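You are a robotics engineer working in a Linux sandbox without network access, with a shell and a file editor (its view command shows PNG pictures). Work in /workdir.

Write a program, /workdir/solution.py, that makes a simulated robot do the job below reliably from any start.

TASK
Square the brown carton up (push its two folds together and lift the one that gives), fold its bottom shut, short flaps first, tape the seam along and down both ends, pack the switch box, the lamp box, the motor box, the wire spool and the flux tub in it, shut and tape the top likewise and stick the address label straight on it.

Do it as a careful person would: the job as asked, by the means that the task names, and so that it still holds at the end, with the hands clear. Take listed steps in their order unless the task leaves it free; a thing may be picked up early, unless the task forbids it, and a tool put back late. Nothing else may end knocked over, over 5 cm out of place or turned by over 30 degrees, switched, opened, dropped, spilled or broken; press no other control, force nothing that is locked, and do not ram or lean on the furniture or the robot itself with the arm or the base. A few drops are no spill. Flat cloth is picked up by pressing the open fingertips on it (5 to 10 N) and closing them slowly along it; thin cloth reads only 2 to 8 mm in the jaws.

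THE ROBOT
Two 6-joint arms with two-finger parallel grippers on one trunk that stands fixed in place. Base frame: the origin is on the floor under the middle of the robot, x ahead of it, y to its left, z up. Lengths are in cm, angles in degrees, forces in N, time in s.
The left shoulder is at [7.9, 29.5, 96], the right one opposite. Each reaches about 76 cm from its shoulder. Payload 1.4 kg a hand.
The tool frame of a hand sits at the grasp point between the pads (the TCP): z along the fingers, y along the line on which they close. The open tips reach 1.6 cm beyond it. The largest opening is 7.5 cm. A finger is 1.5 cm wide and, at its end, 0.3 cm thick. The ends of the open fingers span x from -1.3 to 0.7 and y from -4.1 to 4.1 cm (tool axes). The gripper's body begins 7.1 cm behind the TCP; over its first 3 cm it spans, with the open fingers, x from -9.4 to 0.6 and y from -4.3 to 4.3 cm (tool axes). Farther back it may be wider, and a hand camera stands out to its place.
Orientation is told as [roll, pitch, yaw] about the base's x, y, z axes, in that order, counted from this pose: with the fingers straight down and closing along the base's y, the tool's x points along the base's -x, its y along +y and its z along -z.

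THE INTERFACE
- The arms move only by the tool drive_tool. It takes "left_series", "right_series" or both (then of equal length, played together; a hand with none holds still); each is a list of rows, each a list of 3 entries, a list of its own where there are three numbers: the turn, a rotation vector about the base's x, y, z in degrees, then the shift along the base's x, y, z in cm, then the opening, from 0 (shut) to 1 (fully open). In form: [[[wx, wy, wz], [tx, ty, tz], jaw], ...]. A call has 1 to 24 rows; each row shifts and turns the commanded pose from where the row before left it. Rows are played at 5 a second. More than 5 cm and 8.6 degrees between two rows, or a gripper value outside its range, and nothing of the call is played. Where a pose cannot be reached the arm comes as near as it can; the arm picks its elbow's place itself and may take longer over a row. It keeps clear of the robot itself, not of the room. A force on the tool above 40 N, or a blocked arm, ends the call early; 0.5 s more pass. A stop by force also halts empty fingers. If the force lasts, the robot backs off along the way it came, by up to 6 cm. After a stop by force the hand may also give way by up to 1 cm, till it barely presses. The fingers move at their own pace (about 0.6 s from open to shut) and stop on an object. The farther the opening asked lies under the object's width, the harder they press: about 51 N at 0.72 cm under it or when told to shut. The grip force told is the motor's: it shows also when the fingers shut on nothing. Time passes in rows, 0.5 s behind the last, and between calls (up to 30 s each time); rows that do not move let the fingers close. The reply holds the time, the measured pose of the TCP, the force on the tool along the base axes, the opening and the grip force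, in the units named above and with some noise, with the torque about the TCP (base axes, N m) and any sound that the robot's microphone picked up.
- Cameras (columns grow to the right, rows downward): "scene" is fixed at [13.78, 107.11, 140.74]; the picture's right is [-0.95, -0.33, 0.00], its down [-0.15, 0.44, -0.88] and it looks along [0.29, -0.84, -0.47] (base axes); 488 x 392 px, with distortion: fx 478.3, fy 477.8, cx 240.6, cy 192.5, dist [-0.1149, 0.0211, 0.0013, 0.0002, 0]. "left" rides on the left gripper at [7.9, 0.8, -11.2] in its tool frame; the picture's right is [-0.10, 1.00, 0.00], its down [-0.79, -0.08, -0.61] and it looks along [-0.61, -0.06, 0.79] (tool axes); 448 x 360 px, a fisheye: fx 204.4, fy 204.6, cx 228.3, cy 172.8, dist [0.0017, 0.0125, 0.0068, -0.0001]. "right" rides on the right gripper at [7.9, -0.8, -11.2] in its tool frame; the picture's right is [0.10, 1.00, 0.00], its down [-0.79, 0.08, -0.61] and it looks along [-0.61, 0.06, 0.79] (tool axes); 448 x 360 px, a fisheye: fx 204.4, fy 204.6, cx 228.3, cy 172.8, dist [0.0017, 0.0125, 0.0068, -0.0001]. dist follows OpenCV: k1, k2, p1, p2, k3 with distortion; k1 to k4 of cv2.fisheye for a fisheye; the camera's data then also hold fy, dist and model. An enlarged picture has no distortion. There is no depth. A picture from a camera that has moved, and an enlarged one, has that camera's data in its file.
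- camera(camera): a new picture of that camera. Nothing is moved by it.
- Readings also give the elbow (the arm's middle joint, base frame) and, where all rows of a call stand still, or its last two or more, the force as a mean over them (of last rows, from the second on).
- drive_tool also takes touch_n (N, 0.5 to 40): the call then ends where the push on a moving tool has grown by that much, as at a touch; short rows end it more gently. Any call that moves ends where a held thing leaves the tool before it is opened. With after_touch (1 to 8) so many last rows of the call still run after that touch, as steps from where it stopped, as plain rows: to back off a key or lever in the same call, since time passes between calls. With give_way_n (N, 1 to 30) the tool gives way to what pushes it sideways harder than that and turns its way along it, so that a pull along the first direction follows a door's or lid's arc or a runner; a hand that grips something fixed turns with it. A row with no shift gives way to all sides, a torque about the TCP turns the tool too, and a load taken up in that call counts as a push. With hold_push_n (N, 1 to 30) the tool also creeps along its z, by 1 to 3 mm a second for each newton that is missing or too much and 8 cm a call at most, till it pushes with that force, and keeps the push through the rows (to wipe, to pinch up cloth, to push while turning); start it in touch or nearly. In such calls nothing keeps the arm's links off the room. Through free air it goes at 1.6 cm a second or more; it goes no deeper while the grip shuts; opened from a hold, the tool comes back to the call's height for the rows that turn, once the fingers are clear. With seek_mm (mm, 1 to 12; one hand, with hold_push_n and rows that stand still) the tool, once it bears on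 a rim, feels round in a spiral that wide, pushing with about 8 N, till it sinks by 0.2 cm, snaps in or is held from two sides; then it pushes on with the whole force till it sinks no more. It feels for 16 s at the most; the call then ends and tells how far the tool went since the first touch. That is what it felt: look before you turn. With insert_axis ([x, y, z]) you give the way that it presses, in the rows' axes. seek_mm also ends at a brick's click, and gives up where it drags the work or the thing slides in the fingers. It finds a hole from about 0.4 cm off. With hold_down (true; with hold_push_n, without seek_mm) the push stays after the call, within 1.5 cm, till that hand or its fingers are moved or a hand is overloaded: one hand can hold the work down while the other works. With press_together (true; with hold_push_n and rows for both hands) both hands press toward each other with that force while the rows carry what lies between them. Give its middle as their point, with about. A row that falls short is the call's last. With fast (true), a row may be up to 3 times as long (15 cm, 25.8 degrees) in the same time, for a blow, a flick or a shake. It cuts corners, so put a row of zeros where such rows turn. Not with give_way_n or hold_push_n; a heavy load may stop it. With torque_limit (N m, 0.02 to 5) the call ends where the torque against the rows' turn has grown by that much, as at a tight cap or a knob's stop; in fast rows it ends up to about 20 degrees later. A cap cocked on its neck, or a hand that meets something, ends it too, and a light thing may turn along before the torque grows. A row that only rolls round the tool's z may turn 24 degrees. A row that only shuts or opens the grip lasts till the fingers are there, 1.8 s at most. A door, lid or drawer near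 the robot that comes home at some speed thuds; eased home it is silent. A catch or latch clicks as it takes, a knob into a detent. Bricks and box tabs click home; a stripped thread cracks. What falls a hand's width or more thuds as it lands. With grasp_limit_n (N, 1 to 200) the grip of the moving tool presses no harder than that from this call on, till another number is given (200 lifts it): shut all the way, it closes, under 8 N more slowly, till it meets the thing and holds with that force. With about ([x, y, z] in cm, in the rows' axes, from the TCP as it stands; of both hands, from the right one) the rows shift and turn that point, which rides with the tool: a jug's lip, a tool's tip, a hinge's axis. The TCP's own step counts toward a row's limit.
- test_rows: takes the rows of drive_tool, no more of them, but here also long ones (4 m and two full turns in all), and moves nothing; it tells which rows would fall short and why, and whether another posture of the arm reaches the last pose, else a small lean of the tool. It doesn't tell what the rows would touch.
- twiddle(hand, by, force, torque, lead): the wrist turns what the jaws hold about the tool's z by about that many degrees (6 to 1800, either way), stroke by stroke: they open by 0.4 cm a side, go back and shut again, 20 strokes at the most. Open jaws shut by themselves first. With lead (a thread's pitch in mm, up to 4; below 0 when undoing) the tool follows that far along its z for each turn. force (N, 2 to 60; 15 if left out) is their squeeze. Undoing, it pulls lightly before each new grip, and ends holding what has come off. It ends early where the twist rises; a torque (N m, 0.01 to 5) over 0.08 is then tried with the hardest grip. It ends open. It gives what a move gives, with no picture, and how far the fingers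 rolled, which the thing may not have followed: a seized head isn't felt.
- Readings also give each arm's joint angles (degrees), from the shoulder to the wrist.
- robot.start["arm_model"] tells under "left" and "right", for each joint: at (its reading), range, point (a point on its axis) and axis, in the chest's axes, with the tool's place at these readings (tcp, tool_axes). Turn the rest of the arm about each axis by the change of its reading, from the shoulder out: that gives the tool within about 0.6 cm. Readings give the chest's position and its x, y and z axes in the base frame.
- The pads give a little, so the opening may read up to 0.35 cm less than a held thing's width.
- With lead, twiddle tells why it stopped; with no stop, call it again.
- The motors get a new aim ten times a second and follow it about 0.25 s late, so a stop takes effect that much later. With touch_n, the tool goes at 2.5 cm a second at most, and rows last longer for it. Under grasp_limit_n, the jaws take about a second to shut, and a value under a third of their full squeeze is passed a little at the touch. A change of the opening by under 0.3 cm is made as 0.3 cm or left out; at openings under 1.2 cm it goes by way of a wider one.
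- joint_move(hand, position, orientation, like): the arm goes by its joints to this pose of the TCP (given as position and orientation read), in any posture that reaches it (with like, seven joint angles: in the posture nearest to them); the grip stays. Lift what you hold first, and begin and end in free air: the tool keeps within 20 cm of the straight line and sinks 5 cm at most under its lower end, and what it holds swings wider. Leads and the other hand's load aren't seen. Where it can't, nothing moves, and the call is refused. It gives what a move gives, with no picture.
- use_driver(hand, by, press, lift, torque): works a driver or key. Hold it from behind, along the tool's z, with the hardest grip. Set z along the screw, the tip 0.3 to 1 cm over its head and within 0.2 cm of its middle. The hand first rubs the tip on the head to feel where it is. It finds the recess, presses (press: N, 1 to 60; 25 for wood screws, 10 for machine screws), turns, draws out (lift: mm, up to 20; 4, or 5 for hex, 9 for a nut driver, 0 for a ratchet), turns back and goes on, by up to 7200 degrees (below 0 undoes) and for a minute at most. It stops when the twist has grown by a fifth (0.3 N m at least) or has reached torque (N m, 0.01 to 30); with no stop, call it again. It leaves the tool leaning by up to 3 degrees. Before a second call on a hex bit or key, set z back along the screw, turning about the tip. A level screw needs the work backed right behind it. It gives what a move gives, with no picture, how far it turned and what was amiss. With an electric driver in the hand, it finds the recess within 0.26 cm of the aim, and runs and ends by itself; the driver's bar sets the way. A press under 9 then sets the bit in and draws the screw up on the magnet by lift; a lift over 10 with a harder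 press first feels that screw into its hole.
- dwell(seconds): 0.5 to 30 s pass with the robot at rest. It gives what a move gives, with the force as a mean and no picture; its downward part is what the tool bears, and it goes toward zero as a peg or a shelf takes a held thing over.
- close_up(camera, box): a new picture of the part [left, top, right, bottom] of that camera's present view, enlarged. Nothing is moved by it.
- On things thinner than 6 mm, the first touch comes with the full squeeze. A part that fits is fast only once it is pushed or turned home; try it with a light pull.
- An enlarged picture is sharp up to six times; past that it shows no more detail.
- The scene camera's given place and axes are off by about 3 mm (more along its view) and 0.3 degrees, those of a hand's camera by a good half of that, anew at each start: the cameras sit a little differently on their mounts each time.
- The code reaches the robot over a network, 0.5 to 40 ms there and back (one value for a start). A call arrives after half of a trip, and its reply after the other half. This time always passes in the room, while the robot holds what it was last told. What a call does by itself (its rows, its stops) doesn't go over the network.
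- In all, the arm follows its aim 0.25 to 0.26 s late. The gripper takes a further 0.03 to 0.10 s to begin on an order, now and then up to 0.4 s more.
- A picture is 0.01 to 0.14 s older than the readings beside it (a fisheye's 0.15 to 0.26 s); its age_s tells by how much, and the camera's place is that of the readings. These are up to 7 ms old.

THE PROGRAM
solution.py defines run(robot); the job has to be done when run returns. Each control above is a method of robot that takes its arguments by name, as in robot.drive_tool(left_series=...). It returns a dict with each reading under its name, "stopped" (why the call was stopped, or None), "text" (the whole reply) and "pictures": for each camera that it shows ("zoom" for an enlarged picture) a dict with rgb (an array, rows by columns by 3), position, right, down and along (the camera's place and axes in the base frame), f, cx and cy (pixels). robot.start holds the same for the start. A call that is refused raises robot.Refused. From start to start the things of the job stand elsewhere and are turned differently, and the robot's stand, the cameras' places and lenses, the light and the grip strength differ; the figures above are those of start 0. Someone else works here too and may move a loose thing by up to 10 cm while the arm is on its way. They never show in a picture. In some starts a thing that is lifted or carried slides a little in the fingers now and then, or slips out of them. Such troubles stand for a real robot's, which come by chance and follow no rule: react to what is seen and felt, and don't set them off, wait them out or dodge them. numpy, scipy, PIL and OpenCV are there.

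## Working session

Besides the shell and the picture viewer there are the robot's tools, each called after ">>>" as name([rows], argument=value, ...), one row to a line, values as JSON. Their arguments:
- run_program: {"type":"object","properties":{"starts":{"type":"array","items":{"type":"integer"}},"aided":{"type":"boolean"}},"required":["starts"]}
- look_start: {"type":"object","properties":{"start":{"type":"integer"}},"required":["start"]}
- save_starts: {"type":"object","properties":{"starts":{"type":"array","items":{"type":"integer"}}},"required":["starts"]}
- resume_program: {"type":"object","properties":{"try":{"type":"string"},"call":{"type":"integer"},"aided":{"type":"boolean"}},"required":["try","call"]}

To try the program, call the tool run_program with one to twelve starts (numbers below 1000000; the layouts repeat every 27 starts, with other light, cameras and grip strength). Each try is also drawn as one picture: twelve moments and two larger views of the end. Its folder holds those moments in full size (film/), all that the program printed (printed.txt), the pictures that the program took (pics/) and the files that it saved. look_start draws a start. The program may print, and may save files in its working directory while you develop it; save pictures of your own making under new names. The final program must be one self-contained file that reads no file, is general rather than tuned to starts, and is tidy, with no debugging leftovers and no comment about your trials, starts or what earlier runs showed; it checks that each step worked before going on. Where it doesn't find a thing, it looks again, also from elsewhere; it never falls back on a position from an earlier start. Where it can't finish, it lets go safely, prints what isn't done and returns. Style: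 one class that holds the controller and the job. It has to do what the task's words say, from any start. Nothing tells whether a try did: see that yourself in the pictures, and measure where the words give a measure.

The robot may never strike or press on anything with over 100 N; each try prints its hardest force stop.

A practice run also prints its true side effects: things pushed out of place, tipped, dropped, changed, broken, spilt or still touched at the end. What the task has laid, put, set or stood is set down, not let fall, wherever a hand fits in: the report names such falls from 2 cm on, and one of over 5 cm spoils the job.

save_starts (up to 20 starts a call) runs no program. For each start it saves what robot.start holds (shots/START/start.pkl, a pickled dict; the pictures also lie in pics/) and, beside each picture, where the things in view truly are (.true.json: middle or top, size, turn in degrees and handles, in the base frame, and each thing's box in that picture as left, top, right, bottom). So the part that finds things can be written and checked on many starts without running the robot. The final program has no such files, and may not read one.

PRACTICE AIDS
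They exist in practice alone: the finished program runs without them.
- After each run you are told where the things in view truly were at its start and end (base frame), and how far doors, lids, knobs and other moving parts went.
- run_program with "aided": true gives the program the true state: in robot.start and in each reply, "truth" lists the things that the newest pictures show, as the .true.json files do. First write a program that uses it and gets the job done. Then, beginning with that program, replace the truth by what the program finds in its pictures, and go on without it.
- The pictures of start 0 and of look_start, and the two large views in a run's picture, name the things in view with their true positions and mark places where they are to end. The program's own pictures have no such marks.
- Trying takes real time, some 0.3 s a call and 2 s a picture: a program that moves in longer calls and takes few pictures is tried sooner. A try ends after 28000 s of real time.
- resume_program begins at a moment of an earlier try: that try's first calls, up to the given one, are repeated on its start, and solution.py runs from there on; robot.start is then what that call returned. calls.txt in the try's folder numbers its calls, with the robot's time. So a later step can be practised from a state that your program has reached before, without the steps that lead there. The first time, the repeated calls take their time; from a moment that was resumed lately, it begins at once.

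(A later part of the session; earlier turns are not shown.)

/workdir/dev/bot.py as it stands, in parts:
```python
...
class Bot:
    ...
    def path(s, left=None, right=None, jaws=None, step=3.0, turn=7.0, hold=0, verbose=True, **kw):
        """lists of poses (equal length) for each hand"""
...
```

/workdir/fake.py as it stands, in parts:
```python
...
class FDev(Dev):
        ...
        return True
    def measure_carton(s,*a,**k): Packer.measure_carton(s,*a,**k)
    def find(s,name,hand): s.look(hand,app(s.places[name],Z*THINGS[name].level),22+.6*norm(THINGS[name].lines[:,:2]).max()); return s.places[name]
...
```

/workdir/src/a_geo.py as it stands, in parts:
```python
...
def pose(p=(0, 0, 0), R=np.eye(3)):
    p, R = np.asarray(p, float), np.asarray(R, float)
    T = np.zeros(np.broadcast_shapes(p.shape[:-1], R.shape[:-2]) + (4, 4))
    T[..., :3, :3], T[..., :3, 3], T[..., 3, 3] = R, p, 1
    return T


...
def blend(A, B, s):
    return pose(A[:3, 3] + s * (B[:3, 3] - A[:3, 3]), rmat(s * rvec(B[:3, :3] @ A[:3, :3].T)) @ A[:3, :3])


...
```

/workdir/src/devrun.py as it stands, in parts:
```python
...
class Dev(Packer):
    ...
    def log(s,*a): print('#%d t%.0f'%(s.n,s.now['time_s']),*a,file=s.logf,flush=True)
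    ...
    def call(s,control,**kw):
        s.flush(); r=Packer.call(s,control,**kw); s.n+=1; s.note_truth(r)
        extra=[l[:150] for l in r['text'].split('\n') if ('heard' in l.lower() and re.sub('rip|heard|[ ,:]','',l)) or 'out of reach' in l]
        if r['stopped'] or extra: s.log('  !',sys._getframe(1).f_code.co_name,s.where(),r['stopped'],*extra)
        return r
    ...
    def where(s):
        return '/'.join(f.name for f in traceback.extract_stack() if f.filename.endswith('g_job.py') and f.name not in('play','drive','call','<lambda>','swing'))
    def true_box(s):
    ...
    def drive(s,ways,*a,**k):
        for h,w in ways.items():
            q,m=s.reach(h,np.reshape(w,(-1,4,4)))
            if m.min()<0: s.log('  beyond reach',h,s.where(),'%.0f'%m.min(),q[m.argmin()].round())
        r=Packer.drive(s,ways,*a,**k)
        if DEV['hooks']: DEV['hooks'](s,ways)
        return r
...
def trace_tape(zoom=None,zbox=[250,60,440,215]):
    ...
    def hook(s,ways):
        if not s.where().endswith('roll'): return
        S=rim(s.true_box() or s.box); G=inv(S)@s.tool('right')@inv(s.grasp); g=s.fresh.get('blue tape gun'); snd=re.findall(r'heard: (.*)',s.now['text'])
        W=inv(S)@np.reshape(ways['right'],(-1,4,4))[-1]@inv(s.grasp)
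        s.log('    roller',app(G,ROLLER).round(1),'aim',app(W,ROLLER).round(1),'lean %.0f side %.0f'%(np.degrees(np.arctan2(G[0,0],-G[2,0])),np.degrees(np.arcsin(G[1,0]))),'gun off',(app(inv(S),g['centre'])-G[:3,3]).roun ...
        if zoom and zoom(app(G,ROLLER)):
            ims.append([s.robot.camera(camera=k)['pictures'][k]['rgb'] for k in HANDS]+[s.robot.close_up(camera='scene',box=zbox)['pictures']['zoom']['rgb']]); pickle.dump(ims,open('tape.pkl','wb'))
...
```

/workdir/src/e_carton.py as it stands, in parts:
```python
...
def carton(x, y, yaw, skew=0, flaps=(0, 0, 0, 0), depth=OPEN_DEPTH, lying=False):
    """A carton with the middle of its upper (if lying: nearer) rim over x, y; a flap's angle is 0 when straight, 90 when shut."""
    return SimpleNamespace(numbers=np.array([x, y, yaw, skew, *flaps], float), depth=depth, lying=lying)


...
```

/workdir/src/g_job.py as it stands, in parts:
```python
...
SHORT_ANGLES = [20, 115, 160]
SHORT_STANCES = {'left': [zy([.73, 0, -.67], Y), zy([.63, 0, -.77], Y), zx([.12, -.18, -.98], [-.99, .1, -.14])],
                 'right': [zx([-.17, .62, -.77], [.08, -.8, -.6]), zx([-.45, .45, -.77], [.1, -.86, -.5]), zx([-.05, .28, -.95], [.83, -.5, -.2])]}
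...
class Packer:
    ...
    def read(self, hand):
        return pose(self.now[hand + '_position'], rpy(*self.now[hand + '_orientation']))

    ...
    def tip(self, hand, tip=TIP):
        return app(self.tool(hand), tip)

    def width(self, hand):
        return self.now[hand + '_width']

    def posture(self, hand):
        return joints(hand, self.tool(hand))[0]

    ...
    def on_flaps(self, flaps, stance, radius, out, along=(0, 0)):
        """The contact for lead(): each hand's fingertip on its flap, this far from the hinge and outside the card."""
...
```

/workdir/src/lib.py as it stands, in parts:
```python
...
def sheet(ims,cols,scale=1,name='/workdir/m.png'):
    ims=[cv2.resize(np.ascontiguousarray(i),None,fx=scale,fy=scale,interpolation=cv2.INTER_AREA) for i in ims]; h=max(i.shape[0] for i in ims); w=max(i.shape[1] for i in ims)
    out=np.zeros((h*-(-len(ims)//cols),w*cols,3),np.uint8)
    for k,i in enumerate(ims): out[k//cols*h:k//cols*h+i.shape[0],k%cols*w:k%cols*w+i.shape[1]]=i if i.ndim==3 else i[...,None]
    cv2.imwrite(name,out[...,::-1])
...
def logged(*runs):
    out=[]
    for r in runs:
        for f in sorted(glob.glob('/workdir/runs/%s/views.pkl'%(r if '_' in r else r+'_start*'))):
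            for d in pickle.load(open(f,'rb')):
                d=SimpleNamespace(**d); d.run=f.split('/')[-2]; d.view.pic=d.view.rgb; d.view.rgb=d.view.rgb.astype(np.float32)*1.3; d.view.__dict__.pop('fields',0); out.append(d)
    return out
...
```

```bash
cd /workdir; grep -v "^ \|^$" runs/095_start29/log.txt | cut -c1-175 | awk '/lead wall/{n++; if(n>9) next} {print}' | grep -v "seat\|found tape" | sed 's/  */ /g'; tail -4 /tmp/fake_start2/log.txt
```

```text
#0 t274 resume (np.float64(0.06000000000001056), '/workdir/runs/094_start29/state_04.pkl')
#0 t274 == 4 folding the short flaps of the bottom real 0 cpu 0
#21 t312 carton [ 43 1 -34 -4 0 0 0 -1] off [ 0.3 0.2 -0.2 -0.7] [0 0 0 1] sc 0.77 ev 216/220
#24 t325 lead wall 93 [ 43. 1. -34. -3. 3. 3. -0. -1.] l [34.7 7. 98.5] lag [-0.3 0.3 -0.5] F [-2. 1. -1.] r [52.3 -4.9 98.5] lag [ 0.9 -0.3 0.5] F [-6. -4. 
#25 t326 lead wall 92 [ 43. 1. -35. -2. 3. 5. -0. -1.] l [34.7 7. 97.6] lag [-0.4 0.3 -0.5] F [-2. 2. -3.] r [52. -5.2 97.7] lag [ 1. -0.4 0.2] F [3. 0. 2.
#26 t328 lead wall 91 [ 43. 1. -35. -1. 10. 7. -0. -1.] l [35.3 6.6 97.5] lag [-1. 0.7 -1. ] F [-5. 4. -2.] r [51.8 -5.1 97.7] lag [ 1.6 -1.1 0. ] F [ 7. -0. 
#27 t329 lead wall 89 [ 43. 1. -35. 1. 23. 13. -0. -1.] l [36.7 5.9 97.8] lag [-1. 0.9 -0.9] F [-4. 2. 1.] r [51.2 -4.7 97.6] lag [ 2.9 -1.8 0.3] F [ 6. -2. 
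#28 t330 lead wall 84 [ 43. 1. -36. 6. 42. 25. -2. -1.] l [37.4 5.1 96.7] lag [-1.1 0.6 -0.5] F [-8. 4. 0.] r [49.6 -3.6 97.2] lag [ 3.7 -1.8 1.2] F [ 6. -3. 
#29 t332 lead wall 85 [ 43. 1. -37. 5. 56. 56. -3. -3.] l [38.3 4.7 95.7] lag [-1.2 0.4 -0.1] F [-4. 2. 3.] r [48. -2.4 95.5] lag [ 3.4 -0.6 1.5] F [-3. -4. 
#30 t333 lead wall 87 [ 43. 1. -38. 3. 78. 78. -2. -3.] l [39.1 4.4 94. ] lag [-0.7 0.1 0.4] F [-2. 2. 4.] r [47.5 -2.1 93.8] lag [2.5 0.2 1.9] F [-6. -4. 2.
#31 t334 lead wall 87 [ 43. 1. -38. 3. 92. 103. -2. -3.] l [40.2 3.6 92.6] lag [ 0.6 -0.9 1.4] F [ 0. -0. 3.] r [46.4 -2.3 91.5] lag [0.6 0.5 1.7] F [-7. -2. 2.
#32 t336 lead wall 87 [ 43. 1. -38. 3. 121. 119. -2. -3.] l [39.2 4.4 89.8] lag [ 1.6 -1.5 1.9] F [-2. 2. 2.] r [47.2 -2.2 90. ] lag [-1. 0.8 1.5] F [1. 2. 4.
#48 t364 carton [ 43 2 -33 1 88 93 -1 -3] off [0.2 0.2 0.6 0.8] [-1 0 1 3] sc 0.96 ev 317/318
#48 t364 == 5 folding the long flaps of the bottom real 148 cpu 13
#68 t409 carton [ 43 2 -33 2 89 93 51 51] off [ 0.3 0.1 -0. -0.3] [-2 0 -1 -1] sc 1.11 ev 277/278
#68 t409 == 6 taping the bottom real 201 cpu 18
#92 t460 roll (9.2, 2, -20) [9.5 0.5 2.1] box [-0.4 -0.1 0.1] gun off [-0. -0.5 -0. ]
#98 t468 roll (0.5, 1.3, -20) [2.1 0.2 1.2] box [-0.4 -0.1 0.1] gun off [ 0.1 -0.3 0.2]
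#112 t498 roll (-12.1, -5.6, 52) [-11.1 -0. -4.8] box [-0.1 -0.8 1.7] gun off [-0.7 -0.2 -0.3]
#113 t499 roll (-12.1, -5.6, 44) [-11.1 0. -5.1] box [-0.1 -0.8 1.7] gun off [-0.7 -0.2 -0.3]
#114 t500 ! play attempt/tape/run_tape/roll None heard: snap
#114 t500 roll (-12.1, -5.6, 36) [-11.2 0.1 -5. ] box [-0.1 -0.8 2. ] gun off [-0.7 -0.2 -0.2]
#116 t503 roll (-16.5, -5.6, 36) [-16.6 0.1 -5.3] box [-0.1 -0.8 2.1] gun off [-0.3 -0.2 -0.3]
#129 t533 carton [ 43 2 -31 3 90 92 90 90] off [ 0.1 0. 0.2 -0.5] [ 0 -3 0 0] sc 0.72 ev 199/199
#131 t539 dbg tape 1.0 1.0 1.0
#131 t539 == done real 469 cpu 30
    views.append(self.look('right', app(rim(self.box), [10.85, 0, -2]), 20, self.box.numbers[2] - 45, 40, 15))
    ^^^^^^^^^^^^
AttributeError: 'NoneType' object has no attribute 'append'
```

```bash
cd /workdir; sed -i 's/def measure_carton(s,\*a,\*\*k): Packer.measure_carton(s,\*a,\*\*k)/def measure_carton(s,*a,**k): return Packer.measure_carton(s,*a,**k)/' fake.py; cat > solution.py <<'E'
import sys; sys.path.insert(0,'/workdir/src')
from devrun import *
def run(robot):
    d=Dev(robot); ims=[d.call('camera',camera=k)['pictures'][k]['rgb'] for k in HANDS]+[d.call('close_up',camera='scene',box=[200,50,400,210])['pictures']['zoom']['rgb']]
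    d.call('camera',camera='scene'); b=d.true_box(); d.log(b.numbers,[app(inv(rim(b)),d.tip(h)) for h in HANDS]); sheet(ims,3,1)
E
```

```text
(no output)
```

>>> resume_program(try="094_start29", call=157, aided=true)

```text
start 29: the program ran to its end; ended at 334 s after 4 calls; force stops 0; side effects: parcel left bottom is still touched; picture: runs/096_start29/film.png
truly, at the start (base frame, cm): brown carton middle [46.4, 21.2, 74.2], turned -77.0 degrees; switch box middle [41.8, 46.7, 75.6], turned 110.0 degrees; brown carton inside top [41.6, 20.1, 81.8], turned -77.0 degrees; lamp box middle [34.8, 40.6, 75.7], turned -161.0 degrees; motor box middle [33.0, 48.0, 76.1], turned -166.0 degrees; wire spool middle [50.1, 45.1, 75.8], turned -73.0 degrees; flux tub middle [47.6, 52.7, 76.3], turned 107.0 degrees; address label middle [49.0, -30.8, 81.5], turned -85.0 degrees; brown carton back bottom flap middle [40.6, 4.5, 75.1], turned to 0.0 degrees (shut 90.0, open 0.0); brown carton left bottom flap middle [37.0, 22.1, 74.8], turned to 0.0 degrees (shut 90.0, open 0.0); brown carton front bottom flap middle [37.3, 19.1, 74.2], turned to 0.0 degrees (shut 90.0, open 0.0); brown carton left wall middle [45.8, 24.1, 74.8], turned to 2.0 degrees (shut 90.0, open 0.0); order tray middle [41.3, 46.6, 74.6], turned 107.0 degrees; brown carton back wall middle [49.7, 6.6, 75.1], turned to 178.0 degrees (shut 90.0, open 0.0); brown carton left top flap middle [54.5, 26.1, 74.8], turned to 0.0 degrees (shut 90.0, open 0.0); blue tape gun middle [47.9, -14.2, 76.9], turned 0.0 degrees
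truly, at the end (base frame, cm): brown carton middle [41.0, -7.2, 87.1], turned -32.0 degrees; switch box middle [41.8, 46.7, 75.6], turned 110.0 degrees; lamp box middle [34.8, 40.6, 75.7], turned -161.0 degrees; motor box middle [33.0, 48.0, 76.1], turned -166.0 degrees; wire spool middle [50.1, 45.1, 75.8], turned -73.0 degrees; flux tub middle [47.6, 52.7, 76.3], turned 107.0 degrees; address label middle [49.0, -30.8, 81.5], turned -85.0 degrees; brown carton left bottom flap middle [36.3, 4.8, 96.1], turned to 1.4 degrees (shut 90.0, open 0.0); brown carton right bottom flap middle [54.4, -6.5, 96.1], turned to -1.4 degrees (shut 90.0, open 0.0); brown carton front bottom flap middle [41.0, -7.2, 96.5], turned to -0.1 degrees (shut 90.0, open 0.0); brown carton back bottom flap middle [49.5, 5.7, 96.5], turned to -0.6 degrees (shut 90.0, open 0.0); brown carton left wall middle [36.2, 4.9, 87.1], turned to 88.8 degrees (shut 90.0, open 0.0); brown carton right wall middle [54.3, -6.5, 87.1], turned to 88.8 degrees (shut 90.0, open 0.0); brown carton back wall middle [49.4, 5.6, 87.1], turned to 91.2 degrees (shut 90.0, open 0.0); brown carton left top flap middle [36.2, 4.9, 78.2], turned to 0.0 degrees (shut 90.0, open 0.0); brown carton right top flap middle [54.3, -6.5, 78.2], turned to -0.0 degrees (shut 90.0, open 0.0)
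truly, parts that move: brown carton back bottom flap turns from 90 (shut) to 0 (open) degrees: 0 at the start, -0.8 to 0.2 on the way, -0.6 at the end; brown carton left bottom flap turns from 90 (shut) to 0 (open) degrees: 0 at the start, 0 to 1.4 on the way, 1.4 at the end; brown carton front bottom flap turns from 90 (shut) to 0 (open) degrees: 0 at the start, -0.1 to 0.4 on the way, -0.1 at the end; brown carton left wall turns from 90 (shut) to 0 (open) degrees: 2 at the start, 2 to 94.6 on the way, 88.8 at the end; brown carton back wall turns from 90 (shut) to 0 (open) degrees: 178 at the start, 85.4 to 178 on the way, 91.2 at the end; brown carton left top flap turns from 90 (shut) to 0 (open) degrees: 0 at the start, 0 to 0 on the way, 0 at the end; brown carton right bottom flap turns from 90 (shut) to 0 (open) degrees: 0.1 at the start, -1.9 to 0.4 on the way, -1.4 at the end; brown carton right wall turns from 90 (shut) to 0 (open) degrees: 84.7 at the start, 84.5 to 94.6 on the way, 88.8 at the end
```

```bash
cd /workdir; cat runs/096_start29/log.txt
```

```text
#0 t334 resume (np.float64(57.09308822041382), '/workdir/runs/095_start29/state_05.pkl')
#4 t334 [ 45.23  -0.8  -32.18   1.17   1.4   -1.4   -0.1   -0.6 ] [array([-10.75,   0.94,   4.78]), array([5.67, 0.35, 4.97])]
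```

View /workdir/m.png

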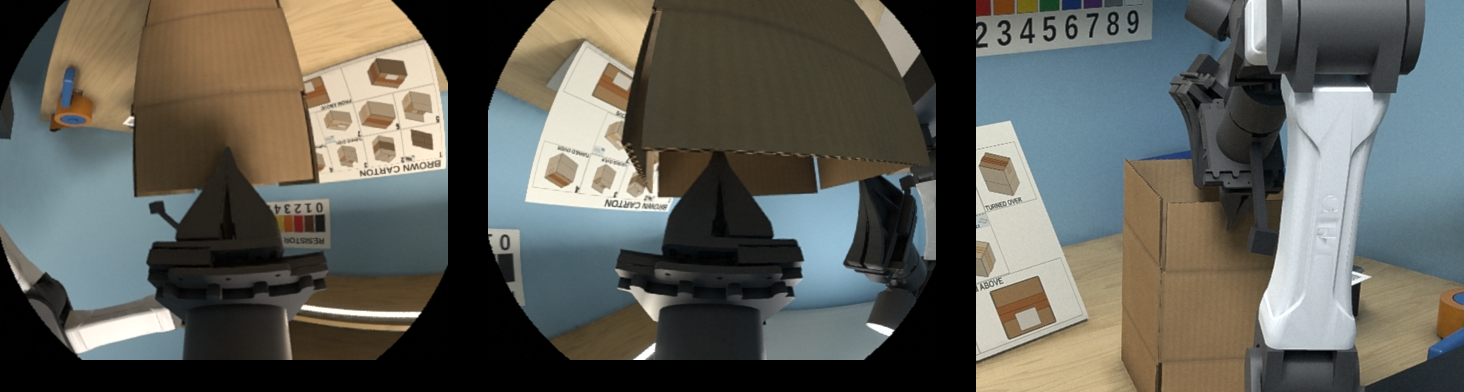

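>>> resume_program(try="094_start29", call=153, aided=true)

```text
start 29: the program ran to its end; ended at 328 s after 4 calls; force stops 0; side effects: none; picture: runs/097_start29/film.png
truly, at the start (base frame, cm): brown carton middle [46.4, 21.2, 74.2], turned -77.0 degrees; switch box middle [41.8, 46.7, 75.6], turned 110.0 degrees; brown carton inside top [41.6, 20.1, 81.8], turned -77.0 degrees; lamp box middle [34.8, 40.6, 75.7], turned -161.0 degrees; motor box middle [33.0, 48.0, 76.1], turned -166.0 degrees; wire spool middle [50.1, 45.1, 75.8], turned -73.0 degrees; flux tub middle [47.6, 52.7, 76.3], turned 107.0 degrees; address label middle [49.0, -30.8, 81.5], turned -85.0 degrees; brown carton back bottom flap middle [40.6, 4.5, 75.1], turned to 0.0 degrees (shut 90.0, open 0.0); brown carton left bottom flap middle [37.0, 22.1, 74.8], turned to 0.0 degrees (shut 90.0, open 0.0); brown carton front bottom flap middle [37.3, 19.1, 74.2], turned to 0.0 degrees (shut 90.0, open 0.0); brown carton left wall middle [45.8, 24.1, 74.8], turned to 2.0 degrees (shut 90.0, open 0.0); order tray middle [41.3, 46.6, 74.6], turned 107.0 degrees; brown carton back wall middle [49.7, 6.6, 75.1], turned to 178.0 degrees (shut 90.0, open 0.0); brown carton left top flap middle [54.5, 26.1, 74.8], turned to 0.0 degrees (shut 90.0, open 0.0); blue tape gun middle [47.9, -14.2, 76.9], turned 0.0 degrees
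truly, at the end (base frame, cm): brown carton middle [39.3, -5.8, 87.1], turned -34.0 degrees; switch box middle [41.8, 46.7, 75.6], turned 110.0 degrees; brown carton inside top [43.5, 0.6, 92.1], turned -34.0 degrees; lamp box middle [34.8, 40.6, 75.7], turned -161.0 degrees; motor box middle [33.0, 48.0, 76.1], turned -166.0 degrees; wire spool middle [50.1, 45.1, 75.8], turned -73.0 degrees; flux tub middle [47.6, 52.7, 76.3], turned 107.0 degrees; address label middle [49.0, -30.8, 81.5], turned -85.0 degrees; brown carton left bottom flap middle [34.1, 6.8, 96.1], turned to 0.0 degrees (shut 90.0, open 0.0); brown carton right bottom flap middle [51.9, -5.0, 96.1], turned to 0.1 degrees (shut 90.0, open 0.0); brown carton left wall middle [34.1, 6.8, 87.1], turned to 94.5 degrees (shut 90.0, open 0.0); brown carton back bottom flap middle [46.8, 7.7, 96.5], turned to -0.6 degrees (shut 90.0, open 0.0); brown carton right wall middle [51.9, -5.0, 87.1], turned to 94.5 degrees (shut 90.0, open 0.0); brown carton front bottom flap middle [39.3, -5.8, 96.5], turned to -0.1 degrees (shut 90.0, open 0.0); brown carton back wall middle [46.8, 7.6, 87.1], turned to 85.5 degrees (shut 90.0, open 0.0); brown carton left top flap middle [34.1, 6.8, 78.2], turned to 0.0 degrees (shut 90.0, open 0.0)
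truly, parts that move: brown carton back bottom flap turns from 90 (shut) to 0 (open) degrees: 0 at the start, -0.8 to 0.2 on the way, -0.6 at the end; brown carton left bottom flap turns from 90 (shut) to 0 (open) degrees: 0 at the start, 0 to 0 on the way, 0 at the end; brown carton front bottom flap turns from 90 (shut) to 0 (open) degrees: 0 at the start, -0.1 to 0.4 on the way, -0.1 at the end; brown carton left wall turns from 90 (shut) to 0 (open) degrees: 2 at the start, 2 to 94.6 on the way, 94.5 at the end; brown carton back wall turns from 90 (shut) to 0 (open) degrees: 178 at the start, 85.4 to 178 on the way, 85.5 at the end; brown carton left top flap turns from 90 (shut) to 0 (open) degrees: 0 at the start, 0 to 0 on the way, 0 at the end; brown carton right bottom flap turns from 90 (shut) to 0 (open) degrees: 0.1 at the start, 0.1 to 0.1 on the way, 0.1 at the end; brown carton right wall turns from 90 (shut) to 0 (open) degrees: 84.7 at the start, 84.5 to 94.6 on the way, 94.5 at the end
```

```bash
cd /workdir; cat runs/097_start29/log.txt; python - <<'E'
import sys; sys.path.insert(0,'src')
from lib import *
for d in logged('094_start29')[9:13]: print(d.n,d.where[-40:],d.box.numbers,d.true_box.numbers if d.true_box else '',d.width)
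E
```

```text
#0 t328 resume (np.float64(62.98300251278997), '/workdir/runs/095_start29/state_05.pkl')
#4 t328 [ 43.02   0.9  -33.57  -4.4    0.     0.1   -0.1   -0.6 ] [array([-13.56,   0.2 ,   5.43]), array([13.64,  0.22,  4.54])]
130 tand_up/raise_carton/measure_carton/look [ 43.    0.  -35.    4.5   0.    0.    0.    0. ] [ 42.55   0.79 -34.93   5.18   0.     0.1    0.4   -0.8 ] {'left': 3.74, 'right': 1.48}
148 _short_flaps/true_up/measure_carton/look [ 42.71   1.18 -34.54  -1.    -0.    -0.     0.     0.  ] [ 43.03   0.91 -33.57  -4.4    0.     0.1   -0.1   -0.6 ] {'left': 3.0, 'right': 2.96}
151 _short_flaps/true_up/measure_carton/look [ 42.71   1.18 -34.54  -1.    -0.    -0.     0.     0.  ] [ 43.03   0.9  -33.56  -4.4    0.     0.1   -0.1   -0.6 ] {'left': 3.0, 'right': 2.96}
176 mpt/fold_short_flaps/measure_carton/look [ 43.31   1.08 -33.64   2.    90.    90.     0.     0.  ] [ 51.95  -3.92 -26.55  13.89   9.3   -1.3   -0.7   -0.6 ] {'left': 0.0, 'right': 0.0}
```

```bash
cd /workdir; cat > solution.py <<'E'
import sys; sys.path.insert(0,'/workdir/src')
from devrun import *
def run(robot):
    d=Dev(robot); d.box=carton(43.31,1.08,-33.64,-4.7); d.aim={h:d.read(h) for h in HANDS}; d.jaw=dict(left=0,right=0)
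    def stance(hand, angle):
        s = np.interp(angle, SHORT_ANGLES, range(3)); A, B = SHORT_STANCES[hand][min(int(s), 1):][:2]
        return blend(pose(R=A), pose(R=B), s - min(int(s), 1))[:3, :3]
    c=d.on_flaps((L,R),stance,5.8,.5); d.call('camera',camera='right')
    def rep(t):
        b=d.true_box(); d.log(t,b.numbers.round(1),app(inv(rim(b)),d.tip('right')).round(1),np.round(d.now['right_contact_force']),d.width('right'),d.posture('right').round())
    for out in (3,2,1.3,.6,0,-.6,-1.2,-2,-3):
        d.drive({'right':c('right',0,out)[0]},1); rep(out)
E
```

```text
(no output)
```

>>> resume_program(try="094_start29", call=153, aided=true)

```text
start 29: the program ran to its end; ended at 335 s after 10 calls; force stops 0; side effects: parcel right bottom is still touched; picture: runs/098_start29/film.png
truly, at the start (base frame, cm): brown carton middle [46.4, 21.2, 74.2], turned -77.0 degrees; switch box middle [41.8, 46.7, 75.6], turned 110.0 degrees; brown carton inside top [41.6, 20.1, 81.8], turned -77.0 degrees; lamp box middle [34.8, 40.6, 75.7], turned -161.0 degrees; motor box middle [33.0, 48.0, 76.1], turned -166.0 degrees; wire spool middle [50.1, 45.1, 75.8], turned -73.0 degrees; flux tub middle [47.6, 52.7, 76.3], turned 107.0 degrees; address label middle [49.0, -30.8, 81.5], turned -85.0 degrees; brown carton back bottom flap middle [40.6, 4.5, 75.1], turned to 0.0 degrees (shut 90.0, open 0.0); brown carton left bottom flap middle [37.0, 22.1, 74.8], turned to 0.0 degrees (shut 90.0, open 0.0); brown carton front bottom flap middle [37.3, 19.1, 74.2], turned to 0.0 degrees (shut 90.0, open 0.0); brown carton left wall middle [45.8, 24.1, 74.8], turned to 2.0 degrees (shut 90.0, open 0.0); order tray middle [41.3, 46.6,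 74.6], turned 107.0 degrees; brown carton back wall middle [49.7, 6.6, 75.1], turned to 178.0 degrees (shut 90.0, open 0.0); brown carton left top flap middle [54.5, 26.1, 74.8], turned to 0.0 degrees (shut 90.0, open 0.0); blue tape gun middle [47.9, -14.2, 76.9], turned 0.0 degrees
truly, at the end (base frame, cm): brown carton middle [36.7, -4.3, 87.1], turned -34.0 degrees; switch box middle [41.8, 46.7, 75.6], turned 110.0 degrees; lamp box middle [34.8, 40.6, 75.7], turned -161.0 degrees; motor box middle [33.0, 48.0, 76.1], turned -166.0 degrees; wire spool middle [50.1, 45.1, 75.8], turned -73.0 degrees; flux tub middle [47.6, 52.7, 76.3], turned 107.0 degrees; address label middle [49.0, -30.8, 81.5], turned -85.0 degrees; brown carton left bottom flap middle [32.1, 8.1, 96.1], turned to 0.0 degrees (shut 90.0, open 0.0); brown carton right bottom flap middle [49.7, -3.8, 96.1], turned to 1.6 degrees (shut 90.0, open 0.0); brown carton left wall middle [32.1, 8.1, 87.1], turned to 90.3 degrees (shut 90.0, open 0.0); brown carton right wall middle [49.8, -3.8, 87.1], turned to 90.3 degrees (shut 90.0, open 0.0); brown carton front bottom flap middle [36.7, -4.3, 96.5], turned to -0.1 degrees (shut 90.0, open 0.0); brown carton back bottom flap middle [45.2, 8.6, 96.5], turned to -0.6 degrees (shut 90.0, open 0.0); brown carton back wall middle [45.2, 8.5, 87.1], turned to 89.7 degrees (shut 90.0, open 0.0); brown carton left top flap middle [32.1, 8.1, 78.2], turned to 0.0 degrees (shut 90.0, open 0.0); brown carton right top flap middle [49.8, -3.8, 78.2], turned to -0.0 degrees (shut 90.0, open 0.0)
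truly, parts that move: brown carton back bottom flap turns from 90 (shut) to 0 (open) degrees: 0 at the start, -0.6 to 0 on the way, -0.6 at the end; brown carton left bottom flap turns from 90 (shut) to 0 (open) degrees: 0 at the start, 0 to 0 on the way, 0 at the end; brown carton front bottom flap turns from 90 (shut) to 0 (open) degrees: 0 at the start, -0.1 to 0 on the way, -0.1 at the end; brown carton left wall turns from 90 (shut) to 0 (open) degrees: 2 at the start, 2 to 94.5 on the way, 90.3 at the end; brown carton back wall turns from 90 (shut) to 0 (open) degrees: 178 at the start, 85.5 to 178 on the way, 89.7 at the end; brown carton left top flap turns from 90 (shut) to 0 (open) degrees: 0 at the start, 0 to 0 on the way, 0 at the end; brown carton right bottom flap turns from 90 (shut) to 0 (open) degrees: 0.1 at the start, 0.1 to 1.6 on the way, 1.6 at the end; brown carton right wall turns from 90 (shut) to 0 (open) degrees: 94.5 at the start, 90.3 to 94.5 on the way, 90.3 at the end
```

```bash
cd /workdir; cat runs/098_start29/log.txt | sed 's/  */ /g'
```

```text
#0 t328 resume (np.float64(62.98300251278997), '/workdir/runs/095_start29/state_05.pkl')
#2 t329 3 [ 43. 0.9 -33.6 -4.4 0. 0.1 -0.1 -0.6] [13.9 1. 7.1] [2. 1. 0.] 0.0 [ 18. 48. 34. 68. 59. -38.]
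#3 t330 2 [ 43. 0.9 -33.6 -4.4 0. 0.1 -0.1 -0.6] [13.5 0.7 6.3] [-8. -2. -4.] 0.0 [ 19. 45. 41. 65. 59. -37.]
#4 t330 1.3 [ 43. 0.9 -33.6 -4.4 0. 0.1 -0.1 -0.6] [12.7 1. 7.2] [-10. -3. -4.] 0.0 [ 19. 42. 45. 62. 59. -37.]
#5 t331 0.6 [ 43. 0.9 -33.6 -4.4 0. 0.1 -0.1 -0.6] [11.7 0.6 5.7] [-1. -1. -1.] 0.0 [ 20. 41. 49. 61. 60. -36.]
#6 t332 0 [ 43. 0.9 -33.7 -4.3 0. 0.1 -0.1 -0.6] [11.3 0.6 5.9] [3. 0. 1.] 0.0 [ 21. 40. 51. 60. 60. -35.]
#7 t333 -0.6 [ 42.8 1. -33.7 -2.7 0. 0.5 -0.1 -0.6] [11.1 0.6 5.9] [3. 0. 2.] 0.0 [ 21. 39. 53. 58. 60. -35.]
#8 t333 -1.2 [ 42.4 1.4 -33.8 -0.6 0. 0.9 -0.1 -0.6] [11. 0.6 6. ] [10. 3. 3.] 0.0 [ 22. 37. 56. 57. 61. -34.]
#9 t334 -2 [ 41.8 1.7 -33.8 -0.3 0. 1.3 -0.1 -0.6] [10.9 0.6 6. ] [4. 1. 2.] 0.0 [ 22. 36. 58. 56. 61. -34.]
#10 t335 -3 [ 40.9 2.1 -33.9 -0.3 0. 1.6 -0.1 -0.6] [10.9 0.6 6. ] [11. 2. 3.] 0.0 [ 23. 34. 61. 54. 61. -33.]
```

```bash
cd /workdir; ls; wc -l src/*.py; cat stub.py; cat fk.sh lg.sh
```

```text
D.pkl
E_base.pkl
E_nobase.pkl
E_ref.pkl
E_ref0.pkl
dev
ed.py
fake.py
fk.sh
found0.pkl
found1.pkl
gun1.pkl
lab.pkl
lay.py
lg.sh
lock
m.png
mont.py
o1
o2
pics
runs
shots
solution.py
src
src_bak10
start0
state
stub.py
t.py
t1.py
t10.py
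t11.py
t12.py
t13.py
t14.py
t15.py
t16.py
t17.py
t18.py
t19.py
t2.py
t20.py
t21.py
t22.py
t3.py
t4.py
t5.py
t6.py
t9.py
views.pkl
views2.pkl
   238 src/a_geo.py
   156 src/b_cam.py
   120 src/c_fit.py
   121 src/d_things.py
   129 src/devrun.py
   112 src/e_carton.py
    83 src/f_plan.py
   979 src/g_job.py
    40 src/lib.py
  1978 total
import sys; sys.path.insert(0,'/workdir/src')
from devrun import *
def run(robot): Dev(robot).go()
#!/bin/bash
export OMP_NUM_THREADS=1 OPENBLAS_NUM_THREADS=1
echo 0 2 5 6 7 8 9 13 14 21 23 25 | tr ' ' '\n' | xargs -P2 -I{} sh -c 'python fake.py {} >/dev/null 2>/tmp/fake_err{}.txt'
for n in 0 2 5 6 7 8 9 13 14 21 23 25; do echo -n "$n "; grep -h "$1\|FAILED" /tmp/fake_start$n/log.txt | cut -c1-130 | head -3; tail -1 /tmp/fake_err$n.txt; done
#!/bin/bash
# lg.sh run [from-stage]
for d in runs/$1_start*; do echo "--- $d"; awk -v s="${2:-0}" '/== [0-9]+ /{on=($4>=s)} on||s==0' $d/log.txt | grep -v "^ \|^Runtime\|^$" | sed 's/(the readings are.*//' | cut -c1-${3:-175}; done
```

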